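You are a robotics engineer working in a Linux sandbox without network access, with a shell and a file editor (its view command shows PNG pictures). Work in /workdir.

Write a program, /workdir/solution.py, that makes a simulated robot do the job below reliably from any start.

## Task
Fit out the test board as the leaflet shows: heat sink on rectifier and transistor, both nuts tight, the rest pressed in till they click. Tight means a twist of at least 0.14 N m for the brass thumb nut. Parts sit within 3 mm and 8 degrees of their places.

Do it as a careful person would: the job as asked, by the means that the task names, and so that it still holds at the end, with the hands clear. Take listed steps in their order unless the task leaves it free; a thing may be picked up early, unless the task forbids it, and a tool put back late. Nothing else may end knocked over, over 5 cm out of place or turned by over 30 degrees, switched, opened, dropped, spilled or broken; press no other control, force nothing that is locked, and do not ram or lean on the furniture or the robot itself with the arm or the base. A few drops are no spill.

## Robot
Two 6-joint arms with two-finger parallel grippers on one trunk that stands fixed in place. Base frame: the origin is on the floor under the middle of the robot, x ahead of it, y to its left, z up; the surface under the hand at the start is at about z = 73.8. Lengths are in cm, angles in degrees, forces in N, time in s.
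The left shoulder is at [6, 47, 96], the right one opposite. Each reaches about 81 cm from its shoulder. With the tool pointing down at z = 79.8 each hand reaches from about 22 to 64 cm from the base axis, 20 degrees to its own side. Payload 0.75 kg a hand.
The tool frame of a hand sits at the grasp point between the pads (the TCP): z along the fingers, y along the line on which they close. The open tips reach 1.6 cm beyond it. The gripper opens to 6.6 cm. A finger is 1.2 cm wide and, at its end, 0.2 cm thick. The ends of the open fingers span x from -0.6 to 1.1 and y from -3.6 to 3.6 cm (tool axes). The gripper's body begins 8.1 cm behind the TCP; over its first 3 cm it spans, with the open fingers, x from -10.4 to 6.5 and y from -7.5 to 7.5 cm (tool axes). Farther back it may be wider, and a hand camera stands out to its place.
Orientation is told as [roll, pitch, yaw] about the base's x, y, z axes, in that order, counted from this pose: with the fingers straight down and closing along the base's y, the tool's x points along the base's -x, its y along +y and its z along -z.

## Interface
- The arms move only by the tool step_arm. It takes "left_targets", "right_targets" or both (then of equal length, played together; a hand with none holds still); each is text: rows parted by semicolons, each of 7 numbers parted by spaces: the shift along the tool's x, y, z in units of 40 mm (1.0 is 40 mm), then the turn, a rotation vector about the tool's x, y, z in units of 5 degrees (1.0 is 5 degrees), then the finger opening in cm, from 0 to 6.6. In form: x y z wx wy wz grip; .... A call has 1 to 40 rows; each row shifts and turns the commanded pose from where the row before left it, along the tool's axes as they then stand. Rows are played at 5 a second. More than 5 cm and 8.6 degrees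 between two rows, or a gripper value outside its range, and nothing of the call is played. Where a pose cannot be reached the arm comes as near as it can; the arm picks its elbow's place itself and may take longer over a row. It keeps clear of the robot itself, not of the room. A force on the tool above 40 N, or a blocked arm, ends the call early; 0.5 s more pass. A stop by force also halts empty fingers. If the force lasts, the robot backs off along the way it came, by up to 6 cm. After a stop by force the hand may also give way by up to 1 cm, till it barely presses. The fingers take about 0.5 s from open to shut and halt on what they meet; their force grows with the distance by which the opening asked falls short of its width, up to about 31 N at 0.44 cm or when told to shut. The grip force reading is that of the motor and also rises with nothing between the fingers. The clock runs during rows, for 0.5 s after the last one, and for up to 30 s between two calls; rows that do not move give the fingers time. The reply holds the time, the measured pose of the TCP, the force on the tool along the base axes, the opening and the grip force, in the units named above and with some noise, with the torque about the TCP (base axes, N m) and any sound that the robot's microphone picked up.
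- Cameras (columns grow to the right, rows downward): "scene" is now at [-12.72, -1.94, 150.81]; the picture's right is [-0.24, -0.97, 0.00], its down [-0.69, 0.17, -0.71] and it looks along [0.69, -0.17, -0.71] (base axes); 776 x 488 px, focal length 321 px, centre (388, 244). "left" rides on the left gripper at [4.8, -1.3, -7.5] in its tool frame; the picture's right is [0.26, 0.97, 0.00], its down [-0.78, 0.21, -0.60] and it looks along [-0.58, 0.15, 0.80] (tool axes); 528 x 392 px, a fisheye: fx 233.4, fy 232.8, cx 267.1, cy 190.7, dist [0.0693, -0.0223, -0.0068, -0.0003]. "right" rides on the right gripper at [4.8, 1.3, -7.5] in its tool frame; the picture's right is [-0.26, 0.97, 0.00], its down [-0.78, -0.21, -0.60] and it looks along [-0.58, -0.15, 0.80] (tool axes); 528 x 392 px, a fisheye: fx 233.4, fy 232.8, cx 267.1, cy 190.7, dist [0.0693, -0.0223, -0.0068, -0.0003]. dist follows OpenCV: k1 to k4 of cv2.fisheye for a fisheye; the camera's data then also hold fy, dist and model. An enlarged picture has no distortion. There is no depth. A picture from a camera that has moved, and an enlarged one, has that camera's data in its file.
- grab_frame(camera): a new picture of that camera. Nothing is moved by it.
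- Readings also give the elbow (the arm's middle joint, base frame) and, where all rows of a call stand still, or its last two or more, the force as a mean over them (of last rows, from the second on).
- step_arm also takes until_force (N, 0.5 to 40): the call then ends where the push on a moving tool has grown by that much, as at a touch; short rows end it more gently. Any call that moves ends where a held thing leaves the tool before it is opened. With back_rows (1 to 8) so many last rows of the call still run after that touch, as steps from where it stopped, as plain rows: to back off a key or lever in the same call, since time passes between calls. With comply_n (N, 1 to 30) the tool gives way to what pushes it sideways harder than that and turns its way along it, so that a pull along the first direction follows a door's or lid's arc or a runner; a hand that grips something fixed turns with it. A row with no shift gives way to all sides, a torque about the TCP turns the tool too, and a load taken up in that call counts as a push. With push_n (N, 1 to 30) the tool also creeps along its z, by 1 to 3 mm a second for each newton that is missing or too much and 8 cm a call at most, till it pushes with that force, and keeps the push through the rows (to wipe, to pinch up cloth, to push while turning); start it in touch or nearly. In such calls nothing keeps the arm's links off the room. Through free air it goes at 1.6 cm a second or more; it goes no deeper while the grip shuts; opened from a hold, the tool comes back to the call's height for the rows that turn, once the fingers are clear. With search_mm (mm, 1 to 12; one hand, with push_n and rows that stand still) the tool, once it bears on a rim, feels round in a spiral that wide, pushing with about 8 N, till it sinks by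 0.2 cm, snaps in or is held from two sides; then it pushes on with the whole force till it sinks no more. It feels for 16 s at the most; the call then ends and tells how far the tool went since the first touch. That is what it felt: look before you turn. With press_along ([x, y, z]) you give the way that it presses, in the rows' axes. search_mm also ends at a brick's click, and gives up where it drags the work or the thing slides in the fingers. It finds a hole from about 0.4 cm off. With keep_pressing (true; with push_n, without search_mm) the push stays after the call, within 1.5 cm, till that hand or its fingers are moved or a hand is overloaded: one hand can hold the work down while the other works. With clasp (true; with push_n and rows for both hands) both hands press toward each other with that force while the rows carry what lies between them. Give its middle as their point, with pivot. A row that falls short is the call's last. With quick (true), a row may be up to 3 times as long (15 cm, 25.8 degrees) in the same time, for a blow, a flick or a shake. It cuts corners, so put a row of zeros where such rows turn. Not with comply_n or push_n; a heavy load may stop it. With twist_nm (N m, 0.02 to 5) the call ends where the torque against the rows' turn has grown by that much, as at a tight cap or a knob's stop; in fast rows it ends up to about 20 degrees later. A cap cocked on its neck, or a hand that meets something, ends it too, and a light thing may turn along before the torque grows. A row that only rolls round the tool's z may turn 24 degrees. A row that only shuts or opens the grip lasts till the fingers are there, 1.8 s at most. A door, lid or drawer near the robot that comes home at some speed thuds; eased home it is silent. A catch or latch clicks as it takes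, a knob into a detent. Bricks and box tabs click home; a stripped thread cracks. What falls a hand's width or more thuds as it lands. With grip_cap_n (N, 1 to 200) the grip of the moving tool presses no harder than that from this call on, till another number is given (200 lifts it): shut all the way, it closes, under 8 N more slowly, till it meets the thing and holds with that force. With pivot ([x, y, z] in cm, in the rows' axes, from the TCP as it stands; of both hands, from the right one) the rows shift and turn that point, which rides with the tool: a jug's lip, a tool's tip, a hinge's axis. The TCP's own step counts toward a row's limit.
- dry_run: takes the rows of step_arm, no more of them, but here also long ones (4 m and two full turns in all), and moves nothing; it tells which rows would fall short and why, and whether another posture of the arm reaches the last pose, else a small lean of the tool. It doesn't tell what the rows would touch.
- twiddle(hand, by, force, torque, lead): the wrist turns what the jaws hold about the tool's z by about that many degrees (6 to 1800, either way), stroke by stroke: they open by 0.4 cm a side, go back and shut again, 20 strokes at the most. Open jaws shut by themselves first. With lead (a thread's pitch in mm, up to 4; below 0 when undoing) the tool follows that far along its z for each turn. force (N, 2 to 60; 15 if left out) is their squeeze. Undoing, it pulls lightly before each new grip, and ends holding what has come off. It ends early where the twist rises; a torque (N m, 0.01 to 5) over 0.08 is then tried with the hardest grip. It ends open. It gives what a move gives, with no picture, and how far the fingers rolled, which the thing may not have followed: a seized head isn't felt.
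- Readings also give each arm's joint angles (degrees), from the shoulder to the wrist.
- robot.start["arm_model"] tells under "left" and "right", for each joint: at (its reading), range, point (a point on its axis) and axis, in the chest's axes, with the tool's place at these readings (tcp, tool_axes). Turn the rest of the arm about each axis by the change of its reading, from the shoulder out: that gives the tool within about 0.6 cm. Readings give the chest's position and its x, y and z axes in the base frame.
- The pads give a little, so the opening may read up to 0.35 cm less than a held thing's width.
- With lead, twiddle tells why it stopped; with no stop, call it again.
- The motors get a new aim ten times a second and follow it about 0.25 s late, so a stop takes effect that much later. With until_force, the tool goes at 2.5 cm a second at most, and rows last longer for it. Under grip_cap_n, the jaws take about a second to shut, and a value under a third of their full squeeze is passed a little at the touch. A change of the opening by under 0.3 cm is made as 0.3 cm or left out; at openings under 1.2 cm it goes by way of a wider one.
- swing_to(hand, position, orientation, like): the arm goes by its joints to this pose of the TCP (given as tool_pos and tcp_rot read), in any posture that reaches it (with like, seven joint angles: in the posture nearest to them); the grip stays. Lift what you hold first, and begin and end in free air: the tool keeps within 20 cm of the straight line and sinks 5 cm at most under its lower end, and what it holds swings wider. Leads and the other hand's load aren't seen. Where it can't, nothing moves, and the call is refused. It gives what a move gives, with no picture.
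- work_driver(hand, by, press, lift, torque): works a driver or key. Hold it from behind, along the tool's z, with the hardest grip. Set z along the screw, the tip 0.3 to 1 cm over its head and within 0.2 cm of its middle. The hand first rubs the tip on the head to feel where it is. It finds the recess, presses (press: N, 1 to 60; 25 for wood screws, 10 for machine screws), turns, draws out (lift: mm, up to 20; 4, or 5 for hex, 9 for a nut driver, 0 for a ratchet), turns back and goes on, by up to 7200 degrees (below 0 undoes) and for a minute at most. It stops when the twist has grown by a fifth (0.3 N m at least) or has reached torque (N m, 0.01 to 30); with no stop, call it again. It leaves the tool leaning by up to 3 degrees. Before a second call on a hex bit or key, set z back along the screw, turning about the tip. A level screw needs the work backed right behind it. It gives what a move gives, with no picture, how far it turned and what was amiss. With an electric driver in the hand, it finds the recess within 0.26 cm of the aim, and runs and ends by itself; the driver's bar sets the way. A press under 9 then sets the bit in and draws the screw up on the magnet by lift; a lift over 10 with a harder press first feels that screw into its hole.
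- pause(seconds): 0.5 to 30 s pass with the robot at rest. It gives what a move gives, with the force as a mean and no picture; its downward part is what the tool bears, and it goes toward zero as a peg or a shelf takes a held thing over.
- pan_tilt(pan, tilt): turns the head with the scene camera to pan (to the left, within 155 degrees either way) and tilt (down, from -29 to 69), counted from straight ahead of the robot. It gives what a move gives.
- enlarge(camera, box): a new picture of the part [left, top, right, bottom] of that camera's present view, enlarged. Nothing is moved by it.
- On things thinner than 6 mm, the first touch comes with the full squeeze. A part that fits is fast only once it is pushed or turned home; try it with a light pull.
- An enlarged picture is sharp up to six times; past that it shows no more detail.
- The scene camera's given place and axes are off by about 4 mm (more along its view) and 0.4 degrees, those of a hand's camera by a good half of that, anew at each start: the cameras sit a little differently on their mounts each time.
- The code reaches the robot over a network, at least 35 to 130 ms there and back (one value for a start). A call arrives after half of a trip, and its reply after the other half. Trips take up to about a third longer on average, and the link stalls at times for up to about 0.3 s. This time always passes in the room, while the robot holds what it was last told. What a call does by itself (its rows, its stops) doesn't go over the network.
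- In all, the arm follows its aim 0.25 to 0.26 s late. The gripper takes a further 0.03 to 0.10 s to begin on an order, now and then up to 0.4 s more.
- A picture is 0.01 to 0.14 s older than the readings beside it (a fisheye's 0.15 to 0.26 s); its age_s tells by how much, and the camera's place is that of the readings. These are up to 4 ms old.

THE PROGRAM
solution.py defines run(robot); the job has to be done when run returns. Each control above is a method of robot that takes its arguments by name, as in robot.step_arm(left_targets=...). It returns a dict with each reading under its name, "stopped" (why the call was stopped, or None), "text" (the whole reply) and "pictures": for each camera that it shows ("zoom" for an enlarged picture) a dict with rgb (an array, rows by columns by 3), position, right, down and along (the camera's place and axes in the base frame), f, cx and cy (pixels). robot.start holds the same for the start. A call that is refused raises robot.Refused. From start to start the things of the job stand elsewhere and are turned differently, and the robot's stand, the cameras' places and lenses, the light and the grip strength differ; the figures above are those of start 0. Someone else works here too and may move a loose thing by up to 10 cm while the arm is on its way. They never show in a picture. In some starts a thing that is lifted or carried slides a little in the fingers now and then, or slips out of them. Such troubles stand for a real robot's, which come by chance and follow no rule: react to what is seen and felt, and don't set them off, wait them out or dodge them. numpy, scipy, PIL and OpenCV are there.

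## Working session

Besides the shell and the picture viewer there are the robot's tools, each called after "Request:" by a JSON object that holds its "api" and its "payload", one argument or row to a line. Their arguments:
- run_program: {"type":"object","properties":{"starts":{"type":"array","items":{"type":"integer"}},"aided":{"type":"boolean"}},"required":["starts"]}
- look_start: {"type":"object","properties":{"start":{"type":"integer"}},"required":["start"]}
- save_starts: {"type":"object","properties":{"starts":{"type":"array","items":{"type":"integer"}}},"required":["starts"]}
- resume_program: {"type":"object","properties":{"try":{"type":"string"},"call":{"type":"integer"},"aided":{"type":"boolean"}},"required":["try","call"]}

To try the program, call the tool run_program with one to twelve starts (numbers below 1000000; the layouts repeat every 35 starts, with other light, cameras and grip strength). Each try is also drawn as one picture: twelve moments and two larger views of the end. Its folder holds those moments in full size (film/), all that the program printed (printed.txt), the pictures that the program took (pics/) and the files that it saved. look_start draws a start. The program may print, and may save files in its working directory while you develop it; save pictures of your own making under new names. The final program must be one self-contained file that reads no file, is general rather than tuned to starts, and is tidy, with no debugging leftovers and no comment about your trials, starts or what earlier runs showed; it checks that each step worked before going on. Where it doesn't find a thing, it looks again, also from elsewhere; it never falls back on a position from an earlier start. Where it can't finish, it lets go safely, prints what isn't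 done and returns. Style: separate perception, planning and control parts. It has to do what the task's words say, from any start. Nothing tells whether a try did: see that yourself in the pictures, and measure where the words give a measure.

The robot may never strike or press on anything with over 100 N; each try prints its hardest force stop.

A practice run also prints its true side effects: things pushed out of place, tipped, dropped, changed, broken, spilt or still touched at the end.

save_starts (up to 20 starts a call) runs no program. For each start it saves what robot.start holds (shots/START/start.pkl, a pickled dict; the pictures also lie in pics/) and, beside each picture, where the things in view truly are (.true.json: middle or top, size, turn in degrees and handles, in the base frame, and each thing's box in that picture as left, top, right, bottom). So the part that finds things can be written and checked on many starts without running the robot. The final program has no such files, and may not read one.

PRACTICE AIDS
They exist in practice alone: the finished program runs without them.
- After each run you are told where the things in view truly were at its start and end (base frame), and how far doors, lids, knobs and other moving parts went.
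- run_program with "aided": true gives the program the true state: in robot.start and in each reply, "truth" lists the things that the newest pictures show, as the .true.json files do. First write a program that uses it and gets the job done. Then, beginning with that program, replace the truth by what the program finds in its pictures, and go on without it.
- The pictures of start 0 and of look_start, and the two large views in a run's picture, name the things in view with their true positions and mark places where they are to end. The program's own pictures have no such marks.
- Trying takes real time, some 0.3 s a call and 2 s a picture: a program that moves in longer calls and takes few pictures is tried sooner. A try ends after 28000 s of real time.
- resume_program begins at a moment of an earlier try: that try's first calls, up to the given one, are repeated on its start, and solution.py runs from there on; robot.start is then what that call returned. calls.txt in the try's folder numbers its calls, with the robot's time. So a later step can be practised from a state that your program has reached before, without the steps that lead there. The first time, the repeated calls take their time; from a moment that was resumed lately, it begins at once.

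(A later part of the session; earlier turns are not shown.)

```bash
cd /workdir && cat src/a_geom* src/b_shape* src/c_models*
```

```text
"""Fits out the test board: finds the parts, plans grasps and regrasps, and builds it step by step.

Lengths are in cm and angles in degrees unless a name says otherwise; poses are 4x4 matrices.
"""
import copy
import itertools
import math
import re

import cv2
import numpy as np
from scipy.spatial import ConvexHull
from scipy.spatial.transform import Rotation

# =============================================================================================
# Geometry
# =============================================================================================

UP = np.array([0.0, 0.0, 1.0])


def turn(axis, angle):
    """Rotation matrix about 'x', 'y' or 'z'."""
    c, s = math.cos(math.radians(angle)), math.sin(math.radians(angle))
    if axis == "x":
        return np.array([[1, 0, 0], [0, c, -s], [0, s, c]])
    if axis == "y":
        return np.array([[c, 0, s], [0, 1, 0], [-s, 0, c]])
    return np.array([[c, -s, 0], [s, c, 0], [0, 0, 1]])


def pose(rot=None, at=(0.0, 0.0, 0.0)):
    out = np.eye(4)
    if rot is not None:
        out[:3, :3] = rot
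    out[:3, 3] = at
    return out


def inverse(T):
    return pose(T[:3, :3].T, -T[:3, :3].T @ T[:3, 3])


def apply(T, points):
    return np.asarray(points, float) @ T[:3, :3].T + T[:3, 3]


def apply_each(poses, points):
    """The same points under each of many poses."""
    return points @ poses[..., :3, :3].swapaxes(-1, -2) + poses[..., None, :3, 3]


def shifted(T, by):
    return pose(T[:3, :3], T[:3, 3] + by)


def from_rotvec(vec):
    return Rotation.from_rotvec(vec, degrees=True).as_matrix()


def to_rotvec(rot):
    return Rotation.from_matrix(rot).as_rotvec(degrees=True)


def nudged(T, step):
    """T shifted by step[:3] and turned about its own origin by step[3:], both in outer axes."""
    return pose(from_rotvec(step[3:]) @ T[:3, :3], T[:3, 3] + step[:3])


def difference(goal, T):
    """The step with which nudged(T, step) equals goal."""
    return np.r_[goal[:3, 3] - T[:3, 3], to_rotvec(goal[:3, :3] @ T[:3, :3].T)]


def norm(v):
    return float(np.linalg.norm(v))


def unit(v):
    v = np.asarray(v, float)
    return v / np.maximum(np.linalg.norm(v, axis=-1, keepdims=True), 1e-9)


def angle_between(a, b):
    return math.degrees(math.acos(np.clip(unit(a) @ unit(b), -1, 1)))


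def wrapped(angle):
    return (angle + 180.0) % 360.0 - 180.0


# =============================================================================================
# Models: convex solids and shapes made of them
# =============================================================================================

RIDGE, HOLLOW, GRADED = 0, 1, 2


class Solid:
    """A convex body, given by its corners. Edges between nearly level faces count as smooth."""

    def __init__(self, corners, colour=None, radius=0.0):
        self.corners = np.asarray(corners, float)
        self.colour, self.radius = colour, radius
        self.hull = ConvexHull(self.corners)
        _, first = np.unique(np.round(self.hull.equations, 4) + 0.0, axis=0, return_index=True)
        self.planes = self.hull.equations[np.sort(first)]
        self.middle = self.corners.mean(0)
        self.reach = float(np.linalg.norm(self.corners - self.middle, axis=1).max())

    def edges(self):
        """Ends and face normals of each edge."""
        hull, found = self.hull, []
        for i, neighbours in enumerate(hull.neighbors):
            for k, j in enumerate(neighbours):
                n1, n2 = hull.equations[i, :3], hull.equations[j, :3]
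                if j > i and n1 @ n2 < 0.9999:
                    a, b = self.corners[np.delete(hull.simplices[i], k)]
                    found.append((a, b, n1, n2))
        return found

    def depth(self, points):
        """Distance of points outside the solid (a lower bound); negative inside."""
        return (points @ self.planes[:, :3].T + self.planes[:, 3]).max(-1)

    def hides(self, points, eye, shrink=0.01):
        """Which points the solid hides from the eye."""
        rays = eye - points
        along = np.clip(((self.middle - points) * rays).sum(1) / (rays * rays).sum(1), 0, 1)
        near = np.flatnonzero(np.linalg.norm(points + rays * along[:, None] - self.middle, axis=1) < self.reach)
        hidden = np.zeros(len(points), bool)
        if len(near):
            out = points[near] @ self.planes[:, :3].T + self.planes[:, 3] + shrink
            rate = rays[near] @ self.planes[:, :3].T
            cross = -out / np.where(np.abs(rate) < 1e-9, 1e-9, rate)
            enter = np.where(rate <= -1e-9, cross, 0.0).max(1)
            leave = np.where(rate > -1e-9, cross, 1.0).min(1)
            hidden[near] = np.maximum(enter, 0.0) < np.minimum(leave, 1.0)
        return hidden


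def block(size, at=(0, 0, 0), colour=None, radius=0.0):
    signs = np.array(list(itertools.product((-0.5, 0.5), repeat=3)))
    return Solid(signs * size + at, colour, radius)


def circle(diameter, count=32):
    angles = (np.arange(count) + 0.5) * 2 * np.pi / count
    return np.c_[np.cos(angles), np.sin(angles), np.zeros(count)] * diameter / 2


def drum(diameter, height, at=(0, 0, 0), colour=None, axis="z", radius=0.0):
    ring = circle(diameter)
    corners = np.vstack([ring - UP * height / 2, ring + UP * height / 2])
    return Solid((corners if axis == "z" else corners[:, [0, 2, 1]]) + at, colour, radius)


class Shape:
    """Solids that move together, with points spread along their edges for matching with pictures.

    Further lines may be given, each by its ends, its two face normals and its kind: RIDGE or
    HOLLOW, plus GRADED if its first face is always the redder or lighter side in a picture.
    """

    def __init__(self, solids, lines=(), spacing=0.12):
        self.solids = list(solids)
        edges = [(*edge, RIDGE, solid.radius) for solid in self.solids for edge in solid.edges()]
        columns = []
        for a, b, n1, n2, kind, radius in edges + [(*line, 0.0) for line in lines]:
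            a, b = np.asarray(a, float), np.asarray(b, float)
            length, tangent = norm(b - a), unit(b - a)
            trim = min(radius, length / 4) if length > 0.5 else 0.0
            count = max(1, round((length - 2 * trim) / spacing))
            smooth = np.dot(n1, n2) > 0.95
            radius = 0.0 if smooth else radius
            inset = radius * (np.add(n1, n2)) / (1 + np.dot(n1, n2))
            for share in (np.arange(count) + 0.5) / count:
                columns.append(np.r_[a + tangent * (trim + share * (length - 2 * trim)) - inset, tangent, n1, n2,
                                     radius, smooth, kind, length / count])
        table = np.array(columns)
        for solid in self.solids:
            table = table[solid.depth(table[:, :3]) > -0.012 - 1.01 * table[:, 12]]
        self.points, self.tangents, self.first, self.second = (table[:, i:i + 3] for i in (0, 3, 6, 9))
        self.radii, self.lengths = table[:, 12], table[:, 15]
        kinds = table[:, 14].astype(int)
        self.smooth, self.hollow, self.graded = table[:, 13] > 0, kinds & HOLLOW > 0, kinds & GRADED > 0

    def seen_from(self, eye):
        """Index, place, outward direction and outline flag of the edge points that an eye sees."""
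        rays = unit(eye - self.points)
        one, two = (self.first * rays).sum(1), (self.second * rays).sum(1)
        outline = ((one > 0) != (two > 0)) & ~self.hollow
        crease = (np.minimum(one, two) > 0.12) & ~self.smooth
        index = np.flatnonzero(outline | crease)
        outline = outline[index]
        middle = unit(self.first[index] + self.second[index])
        across = unit(np.cross(self.tangents[index], rays[index]))
        away = np.where(outline[:, None] & ~self.graded[index, None], middle, self.second[index] - self.first[index])
        away[self.hollow[index]] *= -1
        across *= np.where((across * away).sum(1) < 0, -1.0, 1.0)[:, None]
        points = self.points[index] + np.where(outline[:, None], across, middle) * self.radii[index, None]
        keep = np.ones(len(index), bool)
        for solid in self.solids if len(self.solids) > 1 else ():
            keep[keep] = ~solid.hides(points[keep], eye, 0.015 + 0.6 * solid.radius)
        return index[keep], points[keep], across[keep], outline[keep]



# =============================================================================================
# Models: the gripper, the parts and the board
# =============================================================================================

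TIP = np.array([0.28, 0.0, 1.6])
TIP_HALF_WIDTH = 0.44
FULL_OPENING = 6.6
CAMERA_PLACES = {"left": (4.77, -1.27, -7.5), "right": (4.77, 1.27, -7.5)}


def prism(sections):
    """Solid through rectangles, each given as (z, x from, x to, y from, y to)."""
    return Solid([(x, y, z) for z, x0, x1, y0, y1 in sections for x in (x0, x1) for y in (y0, y1)])


def finger(side):
    """A shut finger in the tool frame: blade, knuckle and carriage."""
    end, waist = (1.6, -0.16, 0.72, 0.0, 0.18), (-4.1, -2.4, 2.0, 0.5, 2.4)
    pieces = ([end, waist], [waist, (-5.2, -2.9, 3.1, 0.6, 2.6), (-6.5, -2.9, 3.1, 0.7, 2.6)],
              [(-6.5, -2.1, 2.1, 0.7, 2.6), (-8.3, -2.1, 2.1, 0.7, 2.6)])
    return [prism([(z, x0, x1, side * y0, side * y1) for z, x0, x1, y0, y1 in piece]) for piece in pieces]


FINGERS = {side: finger(side) for side in (-1, 1)}
PALM = [prism([(-8.1, -2.2, 2.2, -7.6, 7.6), (-11.0, -2.2, 2.2, -7.6, 7.6)]),
        prism([(-11.0, -3.0, 3.0, -3.0, 3.0), (-23.0, -3.0, 3.0, -3.0, 3.0)]),
        prism([(-9.5, -10.4, -5.0, -2.4, 2.4), (-11.7, -11.3, -2.0, -2.4, 2.4), (-14.0, -8.5, -2.0, -2.4, 2.4)])]
LENS = prism([(-7.0, 4.6, 5.8, -2.3, 2.3), (-8.2, 2.0, 6.6, -2.6, 2.6), (-9.4, 2.0, 6.0, -2.6, 2.6)])

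BLACK, GREY, BROWN = (45, 45, 45), (180, 180, 180), (150, 80, 45)
BRASS, ORANGE, YELLOW = (200, 140, 25), (240, 145, 45), (250, 215, 50)
PURPLE, BLUE, TEAL, RED = (140, 65, 180), (55, 110, 210), (50, 180, 170), (230, 65, 55)
SPOTS = np.array(list(itertools.product((-0.62, 0.0, 0.62), repeat=3)))


class Kind:
    """A kind of part, with its origin in the middle of its foot, z up and x along its length.

    folds tells how many turns about z leave it the same (0: any). Each grip gives the point midway
    between two spots that can be pinched, the way from there to one of them, and how much it is shunned.
    """

    def __init__(self, name, size, solids, folds, grips, drawn=None, lines=()):
        self.name, self.size, self.solids, self.folds = name, np.array(size, float), solids, folds
        self.shape = Shape(drawn or solids, lines, 0.2 if drawn else 0.12)
        self.coarse = Shape(solids, lines, 0.3 if drawn else 0.25)
        self.colour = max(solids, key=lambda solid: (solid.colour != BLACK, solid.hull.volume)).colour
        self.lid = name.endswith("can")
        self.with_lid = Shape(solids, ring_lines(0.8 * size[0], UP * size[2])) if self.lid else self.shape
        self.marked = len(solids) == 1
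        self.bleed = {BLACK: 0.2, GREY: 0.0}.get(self.colour, 0.7)
        self.spots = [solid.middle + (solid.corners.max(0) - solid.middle) * SPOTS for solid in solids]
        self.corners = np.vstack([solid.corners for solid in solids])
        self.middle, self.span = UP * size[2] / 2, norm(size)
        self.grips = grips + [(self.middle, self.middle, 0.8)]
        count = folds or 24
        self.alike = np.array([pose(turn("z", 360 * i / count)) for i in range(count)])
        self.upended = pose(turn("x", 180), 2 * self.middle)

    def nearest_like(self, T, other):
        """Of the poses that look the same as T, the one turned most like another."""
        relative = T[:3, :3].T @ other[:3, :3]
        angle = math.degrees(math.atan2(relative[1, 0] - relative[0, 1], relative[0, 0] + relative[1, 1]))
        step = 360 / self.folds if self.folds else 1e-3
        return T @ pose(turn("z", round(angle / step) * step))

    def levelled(self, T):
        """A round part's pose spun about its axis till its x is level."""
        return T if self.folds else T @ pose(turn("z", math.degrees(math.atan2(-T[2, 0], T[2, 1]))))

    def coloured_spots(self, eye):
        """Colour of each solid, with those spots inside it that no solid of another colour hides."""
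        for solid, spots in zip(self.solids, self.spots):
            for other in self.solids:
                if other.colour != solid.colour:
                    spots = spots[~other.hides(spots, eye)]
            yield solid.colour, spots


def ring_lines(diameter, at):
    """A circle that shows on a level face."""
    ring = circle(diameter, 16)
    return [(a + at, b + at, unit(UP - 0.17 * unit(a + b)), unit(UP + 0.17 * unit(a + b)), RIDGE)
            for a, b in zip(ring, np.roll(ring, -1, 0))]


def hole_lines(diameter, at):
    rim = circle(diameter, 12)
    return [(a + at, b + at, UP, -unit(a + b), RIDGE) for a, b in zip(rim, np.roll(rim, -1, 0))]


def heat_sink():
    plate = block((13.4, 3.6, 0.4), UP * 0.2, GREY)
    fins = [block((5.0, 0.22, 2.1), (0, y, 1.45), GREY) for y in np.linspace(-1.7, 1.7, 8)]
    holes = hole_lines(0.6, (-5.6, 0, 0.4)) + hole_lines(0.6, (5.6, 0, 0.4))
    return Kind("heat sink", (13.4, 3.6, 2.5), [plate, block((5.0, 3.6, 2.1), UP * 1.45, GREY)], 2,
                box_grips(1.3, 5.0, 3.6), [plate] + fins, holes)


def box_grips(height, length, width, cost=0.0):
    """Grips on a box's faces, and on opposite upright edges."""
    at, x, y = UP * height, length / 2, width / 2
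    return [(at, (x, 0, 0), cost), (at, (0, y, 0), cost), (at, (x - 0.03, y - 0.03, 0), cost + 1.2),
            (at, (x - 0.03, 0.03 - y, 0), cost + 1.2)]


def box_kind(name, size, colour, height, folds=2, more_grips=()):
    return Kind(name, size, [block(size, UP * size[2] / 2, colour, 0.08)], folds,
                box_grips(height, *size[:2]) + list(more_grips))


def flat_kind(name, size, colour, folds):
    """A low box that needs no push, so it may also be held high up and near one side."""
    x, y = size[0] / 2, size[1] / 2
    aside = [grip for k in (-1, 1) for inset, cost in ((0.55, 0.5), (0.3, 1.0))
             for grip in (((0, k * (y - inset), 1.0), (x, 0, 0), cost), ((k * (x - inset), 0, 1.0), (0, y, 0), cost))]
    return box_kind(name, size, colour, 0.8, folds, box_grips(1.05, *size[:2], 0.3) + aside)


def can_kind(name, diameter, height, colour, grip_height):
    return Kind(name, (diameter, diameter, height), [drum(diameter, height, UP * height / 2, colour, radius=0.05)], 0,
                [(UP * grip_height, (diameter / 2, 0, 0), 0.0)])


KINDS = {kind.name: kind for kind in (
    flat_kind("rectifier", (2.8, 2.8, 1.2), BROWN, 4),
    flat_kind("transistor", (3.6, 2.4, 1.2), BLACK, 2),
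    heat_sink(),
    Kind("nut", (2.1, 2.1, 1.2), [drum(2.08, 0.85, UP * 0.775, BRASS), drum(1.3, 0.4, UP * 0.2, BRASS)], 0,
         [(UP * 0.78, (1.05, 0, 0), 0.0), (UP * 0.98, (1.05, 0, 0), 0.6)]),
    Kind("transformer", (2.4, 2.2, 2.6), [block((2.4, 2.2, 0.8), UP * 0.4, BLACK, 0.05),
                                          block((2.44, 0.84, 1.8), UP * 1.7, BLACK, 0.03),
                                          block((1.68, 2.2, 1.56), UP * 1.6, ORANGE, 0.3)], 2,
         [(UP * 1.6, (1.2, 0, 0), 0.0), (UP * 1.55, (0, 1.1, 0), 0.1)]),
    box_kind("grey capacitor", (3.6, 2.2, 3.0), GREY, 1.7),
    box_kind("black capacitor", (3.6, 1.6, 2.6), BLACK, 1.55),
    Kind("choke", (3.2, 2.0, 3.8), [block((3.2, 2.0, 0.8), UP * 0.4, BLACK, 0.1),
                                    drum(2.8, 1.42, UP * 2.3, ORANGE, "y", 0.15)], 2,
         [(UP * 2.3, (1.5, 0, 0), 0.0), (UP * 3.0, (0, 0.75, 0), 0.3)] + box_grips(2.3, 3.0, 1.5)[2:]),
    can_kind("purple can", 1.25, 2.1, PURPLE, 1.3),
    can_kind("blue can", 1.6, 2.6, BLUE, 1.5),
    box_kind("relay", (2.1, 1.7, 2.0), TEAL, 1.3),
    box_kind("yellow capacitor", (2.6, 1.3, 2.1), YELLOW, 1.3),
    can_kind("buzzer", 1.5, 1.5, BLACK, 1.05),
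    Kind("control card", (4.4, 1.0, 3.4), [block((4.4, 1.0, 0.8), UP * 0.4, BLUE),
                                           block((4.4, 0.28, 2.6), UP * 2.1, BLUE),
                                           block((2.2, 0.2, 0.9), (0, -0.24, 2.06), BLACK)], 1,
         [(UP * 1.25, (2.2, 0, 0), 0.0), (UP * 2.7, (0, 0.15, 0), 0.3)]),
    box_kind("fuse carrier", (3.0, 1.2, 1.8), RED, 1.2),
)}

# What the leaflet shows: the number of the step, the kind of part, its place on the board, and how it is fixed.
LAID, SCREWED, CLICKED = "laid", "screwed", "clicked"
LEAFLET = (
    (2, "rectifier", (-5.4, 6.0, 0.0), LAID),
    (2, "transistor", (-1.0, 6.0, 0.0), LAID),
    (3, "heat sink", (-3.0, 6.0, 1.2), LAID),
    (4, "nut", (-8.6, 6.0, 1.6), SCREWED),
    (4, "nut", (2.6, 6.0, 1.6), SCREWED),
    (5, "choke", (8.0, 6.0, 0.0), CLICKED),
    (5, "transformer", (8.2, 1.2, 0.0), CLICKED),
    (5, "grey capacitor", (3.0, 1.2, 0.0), CLICKED),
    (5, "black capacitor", (-2.4, 1.2, 0.0), CLICKED),
    (5, "black capacitor", (-7.6, 1.2, 0.0), CLICKED),
    (6, "purple can", (8.4, -2.8, 0.0), CLICKED),
    (6, "blue can", (4.7, -2.8, 0.0), CLICKED),
    (6, "blue can", (1.0, -2.8, 0.0), CLICKED),
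    (6, "relay", (-3.4, -2.8, 0.0), CLICKED),
    (6, "yellow capacitor", (-8.0, -2.8, 0.0), CLICKED),
    (7, "buzzer", (6.0, -6.2, 0.0), CLICKED),
    (7, "control card", (-1.0, -6.2, 0.0), CLICKED),
    (7, "fuse carrier", (-7.6, -6.2, 0.0), CLICKED),
)
TABLE_HEIGHT, FLOOR_GUESS = 73.8, 73.72
BOARD_HEIGHT = 75.56
BOARD_FRAME = (23.6, 19.1)
WALL, STUD_DIAMETER, STUD_HEIGHT = 0.32, 0.5, 2.6
PITCH, FLUTES, FIRST_THREAD = 0.08, 16, 0.53


class Place:
    """Where a part belongs, in the board's frame: x to the right, y to the back, z up from its face."""

    def __init__(self, step, name, at, fixing):
        self.step, self.kind, self.at, self.fixing = step, KINDS[name], np.array(at), fixing
        self.pose = pose(None, at)
        self.wall_height = 0.0 if at[2] else 0.36 if fixing == LAID else 0.59
        self.entry = self.wall_height or STUD_HEIGHT - at[2]

    def ways_to_leave(self):
        """The poses in which the part may be let go there, each with how much it is shunned.

        A part that is only laid in its socket drops into line from a small turn, or with one end still raised.
        """
        if self.fixing == LAID and self.wall_height:
            return [(pose(turn("z", yaw) @ turn("y", roll), self.at + UP * self.kind.size[0] * abs(math.radians(roll)) / 2),
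                     0.5 * abs(yaw) + 0.3 * abs(roll)) for yaw in (0, -1.5, 1.5) for roll in (0, -3, 3, -5.5, 5.5)]
        return [(shifted(self.pose, UP * FIRST_THREAD * (self.fixing == SCREWED)), 0.0)]

    def rim(self, out, height):
        """Corners of the part's outline, widened by out, at a height over the board."""
        size = self.kind.size
        if self.kind.folds == 0:
            corners = circle(size[0] + 2 * out, 24)
        else:
            corners = np.array([[-1, -1, 0], [1, -1, 0], [1, 1, 0], [-1, 1, 0]]) * (size / 2 + out)
        return corners + self.at + UP * height

    def wall_lines(self):
        """Outer top edges of the socket's white wall."""
        corners = self.rim(WALL, self.wall_height)
        return [(a, b, UP, unit(np.cross(b - a, UP)), GRADED) for a, b in zip(corners, np.roll(corners, -1, 0))]

    def wall(self):
        return Solid(np.vstack([self.rim(WALL, 0.0), self.rim(WALL, self.wall_height)]))


PLACES = list(itertools.starmap(Place, LEAFLET))
SOCKETS = [place for place in PLACES if place.wall_height]
BOARD_SHAPE = Shape([], [line for place in SOCKETS for line in place.wall_lines()], 0.2)


class Part:
    """A part and its pose when last seen, with the close views of it there and how sure it is which end is its top."""

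    def __init__(self, kind, T, sureness=0.0):
        self.kind, self.pose, self.sureness = kind, T, sureness
        self.views, self.support, self.leaning = [], 0.0, False
        self.place = None

    @property
    def well_known(self):
        """Whether one view fitted very well or two agreed, and it is clear which end is its top."""
        return len(self.views) > (self.support < 0.85) and self.sureness >= 0.9

    def sits_at(self, T, highest):
        miss = difference(self.kind.nearest_like(self.pose, T), T)
        return norm(miss[:2]) < 0.3 and -0.3 < miss[2] < highest and norm(miss[3:]) < 6

    @property
    def centre(self):
        return apply(self.pose, self.kind.middle)

    @property
    def corners(self):
        return apply(self.pose, self.kind.corners)


def standing(kind, rot):
    """The pose of a part, turned so, that touches a level top at z = 0 with its middle over the origin."""
    middle = rot @ kind.middle
    return pose(rot, (-middle[0], -middle[1], -(kind.corners @ rot[2]).min()))


def usual(kind, rest):
    """Whether a way to rest is upright or about the lowest."""
    return rest[2, 2] > 0.9 or rest[2, 2] > -0.9 and apply(rest - RESTS[kind][0], kind.middle)[2] < 0.06


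def resting_poses(kind):
    """The ways a part can rest on a level top, lowest first."""
    hull = Solid(kind.corners)
    ways = {}
    for down in (-UP, (0, 1, 0), (0, -1, 0), UP, (1, 0, 0), (-1, 0, 0)):
        towards = hull.planes[:, :3] @ down
        facing = hull.planes[towards > 0.9]
        normal = facing[np.argmax((facing[:, :3] @ kind.middle + facing[:, 3]) / (facing[:, :3] @ down)), :3]
        normal = np.array(down, float) if kind.folds == 0 else normal
        if any(angle_between(T[:3, :3] @ normal, other) < 10 for other in ways for T in kind.alike):
            continue
        ways[tuple(normal)] = standing(kind, Rotation.align_vectors([-UP], [normal])[0].as_matrix())
    return sorted(ways.values(), key=lambda T: round(apply(T, kind.middle)[2], 1))


def ways_to_lie(kind):
    """Resting poses at all headings, without those that would look the same, and whether each is a usual one."""
    count = 12 * math.ceil(norm(kind.size[:2]) / 1.9)
    ways = {}
    for rest, heading in itertools.product(RESTS[kind], np.arange(count) * 360 / count):
        T = pose(turn("z", heading)) @ rest
        looks = [np.r_[corners.mean(0), np.cov(corners.T).ravel(), (corners[:, :2] ** 4).mean() * (kind.folds > 0)]
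                 for corners in (apply(T, solid.corners) for solid in kind.solids)]
        ways.setdefault(tuple(np.round(np.ravel(looks) + 1e-6, 3)), (T, usual(kind, rest)))
    return list(ways.values())


def laid_flat(kind, T):
    """A pose turned about the part's middle into the nearest way to rest on a level top."""
    T = kind.levelled(T)
    up = max(((rest @ alike)[2, :3] for rest in RESTS[kind] for alike in kind.alike), key=lambda up: up @ T[2, :3])
    rot = Rotation.align_vectors([UP], [T[:3, :3] @ up])[0].as_matrix() @ T[:3, :3]
    return pose(rot, apply(T, kind.middle) - rot @ kind.middle)


RESTS = {kind: resting_poses(kind) for kind in KINDS.values()}
WAYS_TO_LIE = {kind: ways_to_lie(kind) for kind in KINDS.values()}
STUDS = [place.at * (1, 1, 0) for place in PLACES if place.fixing == SCREWED]
BOARD_BODIES = ([block((*BOARD_FRAME, 2.0), -UP)] + [place.wall() for place in SOCKETS]
                + [drum(STUD_DIAMETER, STUD_HEIGHT, at + UP * STUD_HEIGHT / 2) for at in STUDS])
DECK_FRONT, DECK_HEIGHT = 17.4, 83.6
PEDESTAL_FRONT, PEDESTAL_SIDE, PEDESTAL_HEIGHT = 15.0, 37.0, 92.0
CLUTTER_BEHIND, CLUTTER_SLOPE, CLUTTER_HEIGHT = 12.5, 1.7, 104.0
```

```bash
cd /workdir && cat src/d_view* src/e_kin* src/f_rig*
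```

```text
# =============================================================================================
# Perception: pictures, and fitting a shape's edges to them
# =============================================================================================

def sample(image, pixels):
    """Interpolated colours at an array of (column, row) places."""
    flat = np.asarray(pixels, np.float32).reshape(-1, 2)
    count = len(flat)
    flat = np.vstack([flat, np.zeros((-count % 256 + 256 * (count == 0), 2), np.float32)]).reshape(-1, 256, 2)
    values = cv2.remap(image, flat, None, cv2.INTER_LINEAR, borderMode=cv2.BORDER_REPLICATE)
    return values.reshape(-1, *image.shape[2:])[:count].reshape(*np.shape(pixels)[:-1], *image.shape[2:])


def camera_pose(picture):
    left, _, right = np.linalg.svd(np.column_stack([picture[k] for k in ("right", "down", "along")]))
    return pose(left @ right, picture["position"])


class View:
    """A picture with its lens and the camera's pose, and the bodies known to stand in its way.

    reading is what the robot told of that pose: joint angles for a hand, the pose itself for the head.
    """

    def __init__(self, picture, camera="scene", reading=None):
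        self.image = cv2.GaussianBlur(picture["rgb"].astype(np.float32), (0, 0), 0.7)
        self.pose = camera_pose(picture)
        self.camera, self.reading = camera, self.pose if reading is None else reading
        self.focal = np.array([picture["f"], picture.get("fy", picture["f"])], float)
        self.centre = np.array([picture["cx"], picture["cy"]], float) - 0.5
        self.bend = np.array(picture["dist"], float) if picture.get("model") == "fisheye" else None
        self.size = np.array(self.image.shape[1::-1])
        self.blockers = []

    @property
    def eye(self):
        return self.pose[:3, 3]

    def within(self, frame):
        """The same view, told in another frame."""
        other, back = copy.copy(self), inverse(frame)
        other.pose = back @ self.pose
        other.blockers = [(back @ T, solids, grow) for T, solids, grow in self.blockers]
        return other

    def behind(self, bodies, point, radius):
        """The same view with those of some more bodies in its way that may hide a ball around a point.

        Each body is given by its pose, its solids and a margin.
        """
        other, ray = copy.copy(self), unit(point - self.eye)
        other.blockers, distance = list(self.blockers), norm(point - self.eye)
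        for T, solids, grow in bodies:
            offsets = apply(T, [solid.middle for solid in solids]) - self.eye
            along = np.clip(offsets @ ray, 0, distance)
            gaps = np.linalg.norm(offsets - along[:, None] * ray, axis=1) - radius * along / distance
            near = [solid for solid, gap in zip(solids, gaps) if gap < solid.reach + grow]
            other.blockers += [(T, near, grow)] if near else []
        return other

    def project(self, points):
        local = (np.asarray(points, float) - self.eye) @ self.pose[:3, :3]
        if self.bend is None:
            return self.centre + self.focal * local[..., :2] / np.maximum(local[..., 2:], 1e-3)
        off = np.maximum(np.linalg.norm(local[..., :2], axis=-1, keepdims=True), 1e-9)
        angle = np.minimum(np.arctan2(off, local[..., 2:]), 1.45)
        angle = angle * np.polyval(np.r_[self.bend[::-1], 1.0], angle ** 2)
        return self.centre + self.focal * local[..., :2] / off * angle

    def shows(self, points, border=3):
        """Which points fall inside the picture with no known body in front."""
        points = np.atleast_2d(points)
        pixels = self.project(points)
        inside = ((pixels > border) & (pixels < self.size - 1 - border)).all(1)
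        inside &= unit(points - self.eye) @ self.pose[:3, 2] > (0.2 if self.bend is None else 0.6)
        inside[inside] = self.unblocked(points[inside])
        return inside

    def unblocked(self, points):
        free = np.ones(len(points), bool)
        for T, solids, grow in self.blockers:
            back = inverse(T)
            local, eye = apply(back, points), apply(back, self.eye)
            for solid in solids:
                free[free] = ~solid.hides(local[free], eye, -grow)
        return free


class EdgeSearch:
    """Colour steps found across the edges that a shape, at a given pose, would show in a view."""

    def __init__(self, view, shape, T, reach):
        index, points, across, outline = shape.seen_from(apply(inverse(T), view.eye))
        world = apply(T, points)
        keep = view.shows(world) if len(world) else np.zeros(0, bool)
        self.view, self.index, self.points, self.outline = view, index[keep], points[keep], outline[keep]
        world, across = world[keep], across[keep] @ T[:3, :3].T
        self.pixels = view.project(world)
        along = (view.project(world + 0.01 * shape.tangents[self.index] @ T[:3, :3].T) - self.pixels) / 0.01
        outward = (view.project(world + 0.01 * across) - self.pixels) / 0.01
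        self.normals = unit(along)[:, ::-1] * [1, -1]
        self.scale = (self.normals * outward).sum(1)
        self.normals *= np.where(self.scale < 0, -1.0, 1.0)[:, None]
        self.scale = np.maximum(np.abs(self.scale), 1.0)
        self.lengths = shape.lengths[self.index] * np.linalg.norm(along, axis=1) / self.scale
        self.blur = shape.radii[self.index] * np.where(self.outline, 0.25, 0.6)
        self.stride = np.maximum(0.7, self.scale * reach / 18)
        self.offsets = np.arange(-21, 22) * self.stride[:, None]
        line = self.pixels[:, None] + self.offsets[..., None] * self.normals[:, None]
        side = unit(along)[:, None] * np.clip(0.04 * self.scale, 0.8, 3.0)[:, None, None]
        self.colours = sum(sample(view.image, line + k * side) for k in (-1, 0, 1)) / 3
        tones = np.log(self.colours + 25.0)
        steps = np.zeros_like(tones)
        steps[:, 2:-2] = (tones[:, :-4] + 2 * tones[:, 1:-3] - 2 * tones[:, 3:-1] - tones[:, 4:]) / 3
        self.strength = np.linalg.norm(steps, axis=2)
        graded = shape.graded[self.index]
        drop = np.zeros_like(self.strength)
        drop[:, 1:-1] = (self.colours[:, :-2, 0] - self.colours[:, 2:, 0]) / 160
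        self.strength[graded] = np.maximum(drop[graded], 0)

    def nearest(self, reach):
        """For each point the offset (pixels) of the likeliest step, and how clear it is (0 to 1)."""
        s = self.strength
        peak = np.zeros_like(s, bool)
        peak[:, 3:-3] = (s[:, 3:-3] >= s[:, 2:-4]) & (s[:, 3:-3] > s[:, 4:-2])
        width = np.maximum(self.scale * reach * 0.6, 1.0)[:, None]
        merit = peak * s / (s + 0.15) * np.exp(-0.5 * (self.offsets / width) ** 2)
        rows, best = np.arange(len(s)), np.clip(merit.argmax(1), 1, s.shape[1] - 2)
        a, b, c = s[rows, best - 1], s[rows, best], s[rows, best + 1]
        fraction = np.clip(0.5 * (a - c) / np.minimum(a - 2 * b + c, -1e-6), -0.5, 0.5)
        clear = (merit[rows, best] > 0) * b ** 2 / (b ** 2 + 0.06 ** 2)
        return self.offsets[rows, best] + fraction * self.stride, clear


class Fit:
    """A pose fitted to pictures: support is the share of the visible edge length that was found."""

    def __init__(self, T, prior, support=0.0, length=0.0, information=np.zeros((6, 6))):
        self.pose, self.support, self.length, self.information = T, support, length, information
        self.covariance = np.linalg.inv(prior + 0.3 * information)


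def fit_shape(views, shape, T, spread, reaches=(0.3, 0.2, 0.12, 0.08, 0.05, 0.05), expected=None, pivot=None):
    """Moves a shape till its edges lie on colour steps.

    spread holds the six standard deviations (cm, degrees) by which the pose may differ from the
    expected one, turning about a pivot; reaches are the widths searched, round by round.
    """
    expected = T if expected is None else expected
    at_pivot = np.eye(6)
    if pivot is not None:
        at_pivot[:3, 3:] = np.radians(np.cross(np.eye(3), pivot - expected[:3, 3])).T
    prior = at_pivot.T @ np.diag(1.0 / np.asarray(spread, float) ** 2) @ at_pivot
    result = Fit(T, prior)
    for reach in reaches:
        found = []
        for view in views:
            search = EdgeSearch(view, shape, T, reach)
            offset, clear = search.nearest(reach)
            found.append((search, search.pixels + offset[:, None] * search.normals, clear))
        length = sum(search.lengths.sum() for search, _, _ in found)
        if length < 0.5:
            return Fit(T, prior)
        for _ in range(3):
            information, pull, support = np.zeros((6, 6)), np.zeros(6), 0.0
            for search, targets, clear in found:
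                world = apply(T, search.points)
                pixels = search.view.project(world)
                miss = ((targets - pixels) * search.normals).sum(1) / search.scale
                slope = np.column_stack([((search.view.project(world + 0.01 * axis) - pixels) * search.normals).sum(1)
                                         for axis in np.eye(3)]) / (0.01 * search.scale[:, None])
                rows = np.hstack([slope, np.radians(np.cross(world - T[:3, 3], slope))])
                noise = np.hypot(np.maximum(0.012, 0.35 / search.scale), search.blur)
                trust = clear * search.lengths / (1 + (miss / np.maximum(reach / 3, 1.5 * noise)) ** 2) ** 2
                information += rows.T @ (rows * (trust / noise ** 2)[:, None])
                pull += rows.T @ (trust / noise ** 2 * miss)
                support += (clear * search.lengths * (np.abs(miss) < np.maximum(0.045, 3 * noise))).sum()
            T = nudged(T, np.linalg.solve(information + prior, pull + prior @ difference(expected, T)))
        result = Fit(T, prior, support / length, length, information)
    return result


# =============================================================================================
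# Models: arm kinematics
# =============================================================================================

HANDS = ("left", "right")
TOOL_DOWN = np.diag([-1.0, 1.0, -1.0])


def tool_pose(position, roll_pitch_yaw):
    return pose(Rotation.from_euler("xyz", roll_pitch_yaw, degrees=True).as_matrix() @ TOOL_DOWN, position)


class Chain:
    """One arm: waist, shoulder, elbow, forearm roll, wrist pitch and wrist roll.

    Joint angles are counted as they are read; zeros holds what the true angles have more.
    """

    def __init__(self, model, chest):
        self.zeros = np.zeros(6)
        points = np.array(model["point"])
        self.shoulder = points[1] + chest
        self.sense = model["axis"][0][2]
        self.upper = norm(points[3] - points[1])
        self.fore = norm(points[5] - points[3])
        self.hand = norm(np.array(model["tcp"]) - points[5])
        elbow = points[3] - points[1]
        azimuth = math.radians(self.sense * model["at"][0])
        outward = elbow[0] * math.cos(azimuth) + elbow[1] * math.sin(azimuth)
        self.crank = math.degrees(math.atan2(outward, elbow[2])) - model["at"][1]
        self.low, self.high = np.delete(np.array(model["range"], float), 2, axis=0).T
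        self.low[2:5], self.high[3] = (self.crank + 4.0, -150.0, 8.0), 150.0

    def frames(self, q):
        """Tool pose, and a point and the axis of each joint."""
        s, q = self.sense, q + self.zeros
        waist = turn("z", s * q[0])
        elbow = self.shoulder + self.upper * (waist @ turn("y", q[1] + self.crank))[:, 2]
        fore = waist @ turn("y", q[1] + q[2])
        wrist = elbow + self.fore * fore[:, 2]
        rolled = fore @ turn("z", s * q[3])
        rot = rolled @ turn("y", q[4]) @ turn("z", s * q[5])
        points = np.array([self.shoulder, self.shoulder, elbow, wrist, wrist, wrist])
        axes = np.array([s * UP, waist[:, 1], waist[:, 1], s * fore[:, 2], rolled[:, 1], s * rot[:, 2]])
        return pose(rot, wrist + self.hand * rot[:, 2]), points, axes

    def forward(self, q):
        return self.frames(q)[0]

    def jacobian(self, q, point=None):
        """Shift (cm) of a point on the tool and turn (degrees) per degree of each joint."""
        T, points, axes = self.frames(q)
        point = T[:3, 3] if point is None else point
        return np.vstack([np.radians(np.cross(axes, point - points)).T, axes.T])

    def posture(self, T):
        """Joint angles for tool poses, with the wrist bent down and whatever the limits; nan if too far."""
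        x, y, z = np.moveaxis(T[..., :3, 3] - self.hand * T[..., :3, 2] - self.shoulder, -1, 0)
        bend = (x * x + y * y + z * z - self.upper ** 2 - self.fore ** 2) / (2 * self.upper * self.fore)
        bend = np.arccos(np.where(np.abs(bend) < 1, bend, np.nan))
        upper = np.arctan2(np.hypot(x, y), z) - np.arctan2(self.fore * np.sin(bend),
                                                           self.upper + self.fore * np.cos(bend))
        azimuth = np.arctan2(y, x)
        ca, sa, cf, sf = (f(angle)[..., None] for angle in (azimuth, upper + bend) for f in (np.cos, np.sin))
        outward = ca * T[..., 0, :3] + sa * T[..., 1, :3]
        sideways = ca * T[..., 1, :3] - sa * T[..., 0, :3]
        under, ahead = cf * outward - sf * T[..., 2, :3], sf * outward + cf * T[..., 2, :3]
        s, crank = self.sense, math.radians(self.crank)
        q = np.stack([s * azimuth, upper - crank, bend + crank, s * np.arctan2(sideways[..., 2], under[..., 2]),
                      np.arccos(np.clip(ahead[..., 2], -1, 1)), s * np.arctan2(ahead[..., 1], -ahead[..., 0])], -1)
        return wrapped(np.degrees(q) - self.zeros)

    def room(self, q):
        """Degrees from the nearest joint limit; far below zero where there is no posture."""
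        return np.nan_to_num(np.minimum(q - self.low, self.high - q).min(-1), nan=-99.0)

    def solve(self, T, room=0.0):
        """Joint angles at least so far within the limits; None if there are none."""
        q = self.posture(T)
        return q if self.room(q) >= room else None

    def eased(self, q):
        """A posture short of the shoulder's limit with the fingertips where q has them and the tool turned a little."""
        excess, goal = q[1] + 0.4 - self.high[1], self.forward(q)
        weights = np.array([50.0, 50.0, 50.0, 1.0, 1.0, 1.0])
        for count in range(3 * (excess > 0)):
            q = q - np.eye(6)[1] * excess * (count == 0)
            T = self.forward(q)
            miss = np.r_[apply(goal, TIP) - apply(T, TIP), difference(goal, T)[3:]]
            rows = self.jacobian(q, apply(T, TIP)) * weights[:, None] * (np.arange(6) != 1)
            q = q + np.linalg.lstsq(rows, miss * weights, rcond=None)[0]
        return q

    def joints(self, T, rounded):
        """Joint angles from a reading of the tool's pose and the coarser readings of the joints."""
        weights = 1 / np.array([0.01, 0.01, 0.01, 0.04, 0.04, 0.04])
        rows = np.vstack([self.jacobian(rounded) * weights[:, None], np.eye(6) / 0.05])
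        miss = np.r_[difference(T, self.forward(rounded)) * weights, np.zeros(6)]
        return rounded + np.linalg.lstsq(rows, miss, rcond=None)[0]

    def torques(self, q, force, twist=0.0):
        """What the joints must give (N m) for the fingertips to push down with a force and twist clockwise."""
        rows = self.jacobian(q, apply(self.forward(q), TIP))
        return -np.degrees(rows[2]) * force / 100 - rows[5] * twist

    def weight(self, q):
        """Torque (N m) of the arm's own weight about each joint."""
        T, points, axes = self.frames(q)
        elbow, wrist = points[2], points[3]
        masses = ((0.79, 2, 0.3 * self.shoulder + 0.7 * elbow), (0.73, 3, 0.38 * elbow + 0.62 * wrist),
                  (0.12, 5, wrist + 4.7 * T[:3, 2]), (0.6, 6, wrist + 10.5 * T[:3, 2] - 2.4 * T[:3, 0]))
        torque = np.zeros(6)
        for mass, joints, centre in masses:
            lever = centre - points[:joints]
            torque[:joints] += 0.0981 * mass * (axes[:joints, 1] * lever[:, 0] - axes[:joints, 0] * lever[:, 1])
        return torque


# =============================================================================================
# Perception: calibration of arms and cameras against the board
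# =============================================================================================

def read_joints(reply, hand):
    return np.delete(np.array(reply[hand + "_joint angles"], float), 2)


def read_tool(reply, hand):
    return tool_pose(reply[hand + "_tool_pos"], reply[hand + "_tcp_rot"])


class Rig:
    """The board's pose and the errors of joint zeros and camera mounts that explain all views of it."""

    SLOTS = {"board": slice(0, 6), "scene": slice(6, 12), "left": slice(12, 18), "right": slice(18, 24)}
    ZEROS = {"left": slice(24, 30), "right": slice(30, 36)}
    BASES = {"left": slice(36, 39), "right": slice(39, 42)}
    SPREAD = np.r_[5, 5, 0.02, 0.02, 0.02, 5, [0.3] * 3, [0.3] * 3, [0.13, 0.13, 0.13, 0.2, 0.2, 0.2] * 2,
                   [1.0, 0.6, 0.7, 3.0, 3.0, 3.0] * 2, [0.1] * 6]
    SLACK = np.array([0.04, 0.05, 0.06, 0.15, 0.15, 0.3])

    def __init__(self, start):
        chest = np.array(start["chest position"], float)
        self.nominal = {hand: Chain(start["arm_model"][hand], chest) for hand in HANDS}
        self.chains = {hand: Chain(start["arm_model"][hand], chest) for hand in HANDS}
        self.mounts = {hand: pose(read_tool(start, hand)[:3, :3].T @ camera_pose(start["pictures"][hand])[:3, :3],
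                                  CAMERA_PLACES[hand]) for hand in HANDS}
        self.errors = np.zeros(len(self.SPREAD))
        self.first_guess = None
        self.sightings = []

    @property
    def board(self):
        return nudged(self.first_guess, self.errors[self.SLOTS["board"]])

    def mount(self, hand):
        return nudged(self.mounts[hand], self.errors[self.SLOTS[hand]])

    def camera(self, name, reading):
        """True pose of a camera."""
        if name == "scene":
            return reading @ nudged(np.eye(4), self.errors[self.SLOTS["scene"]])
        return self.chains[name].forward(reading) @ self.mount(name)

    def view(self, picture, name, joints=None):
        """A picture as a view from where the camera truly is; a hand's camera needs its arm's joint readings."""
        view = View(picture, name, joints)
        view.pose = self.camera(name, view.reading)
        return view

    def add(self, view, fit):
        """Takes in a fit of the board to a view."""
        spread = np.linalg.inv(0.15 * fit.information + np.eye(6) * 1e-3)
        spread += np.diag([0.015, 0.015, 0.015, 0.06, 0.06, 0.04]) ** 2
        if view.camera != "scene":
            slack = self.chains[view.camera].jacobian(view.reading, fit.pose[:3, 3]) * self.SLACK
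            spread += slack @ slack.T
        whiten = np.linalg.inv(np.linalg.cholesky(spread))
        self.sightings.append((view.camera, view.reading, inverse(view.pose) @ fit.pose, whiten))

    def misfit(self, sighting):
        """Whitened disagreement of a sighting with the estimate, and its change with each error."""
        name, reading, relative, whiten = sighting
        camera = self.camera(name, reading)
        seen = camera @ relative
        slope = np.zeros((6, len(self.SPREAD)))
        slope[:, self.SLOTS["board"]] = -np.eye(6)
        axes = reading[:3, :3] if name == "scene" else self.chains[name].forward(reading)[:3, :3]
        swing = np.radians(np.cross(axes.T, seen[:3, 3] - camera[:3, 3])).T
        slope[:, self.SLOTS[name]] = np.block([[axes, swing], [np.zeros((3, 3)), axes]])
        if name != "scene":
            slope[:, self.ZEROS[name]] = self.chains[name].jacobian(reading, seen[:3, 3])
            slope[:3, self.BASES[name]] = np.eye(3)
        return whiten @ difference(seen, self.board), whiten @ slope

    def solve(self, rounds=4):
        """Updates the estimate; sightings that disagree with the rest count for little."""
        for count in range(rounds):
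            normal, pull = np.diag(self.SPREAD ** -2.0), -self.errors / self.SPREAD ** 2
            for miss, slope in map(self.misfit, self.sightings):
                trust = 1.0 if count == 0 and len(self.sightings) < 12 else 1 / (1 + miss @ miss / 30)
                normal += trust * slope.T @ slope
                pull -= trust * slope.T @ miss
            self.errors += np.linalg.solve(normal, pull)
            self.correct_chains()

    def correct_chains(self):
        for hand, chain in self.chains.items():
            chain.zeros = self.errors[self.ZEROS[hand]]
            chain.shoulder = self.nominal[hand].shoulder + self.errors[self.BASES[hand]]


def rectified(view, T, size, scale):
    """What a view shows of the plane z = 0 of a frame, around its origin, and where it shows it."""
    xs, ys = np.meshgrid(*[(np.arange(round(length * scale)) - round(length * scale) / 2) / scale for length in size])
    points = apply(T, np.stack([xs, ys, np.zeros_like(xs)], -1))
    shown = view.shows(points[::4, ::4].reshape(-1, 3)).reshape(points[::4, ::4].shape[:2])
    return sample(view.image, view.project(points)), cv2.resize(shown.astype(np.float32), xs.shape[::-1])


def search_board(view, T, leeway, angles):
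    """Slides and turns the pattern of white socket walls on green to where it best matches a view."""
    scale, size = 8, np.array([24.0, 20.0])
    image, shown = rectified(view, shifted(T, UP * 0.5), size + 2 * np.asarray(leeway), scale)
    red, green, blue = np.ascontiguousarray(image.transpose(2, 0, 1))
    thin = np.clip(cv2.morphologyEx(red, cv2.MORPH_TOPHAT, np.ones((7, 7))) / 100, 0, 1)
    walls = thin * shown * cv2.dilate(((green > 1.3 * red) & (green > 1.1 * blue)).astype(np.uint8), np.ones((7, 7)))
    walls = cv2.GaussianBlur(walls, (0, 0), 1.5) - cv2.GaussianBlur(walls, (0, 0), 6)
    best = None
    for angle in angles:
        pattern = np.zeros((size[::-1] * scale).astype(int), np.float32)
        for place in SOCKETS:
            corners = (place.rim(0.17, 0.0) @ turn("z", angle).T)[:, :2] + size / 2
            cv2.polylines(pattern, [np.int32(corners * scale * 16)], True, 1, 2, cv2.LINE_8, 4)
        _, score, _, at = cv2.minMaxLoc(cv2.matchTemplate(walls, pattern, cv2.TM_CCORR))
        if best is None or score > best[0]:
            best = score, angle, np.array(at) / scale - leeway
    return T @ pose(turn("z", best[1]), (*best[2], 0.0))
```

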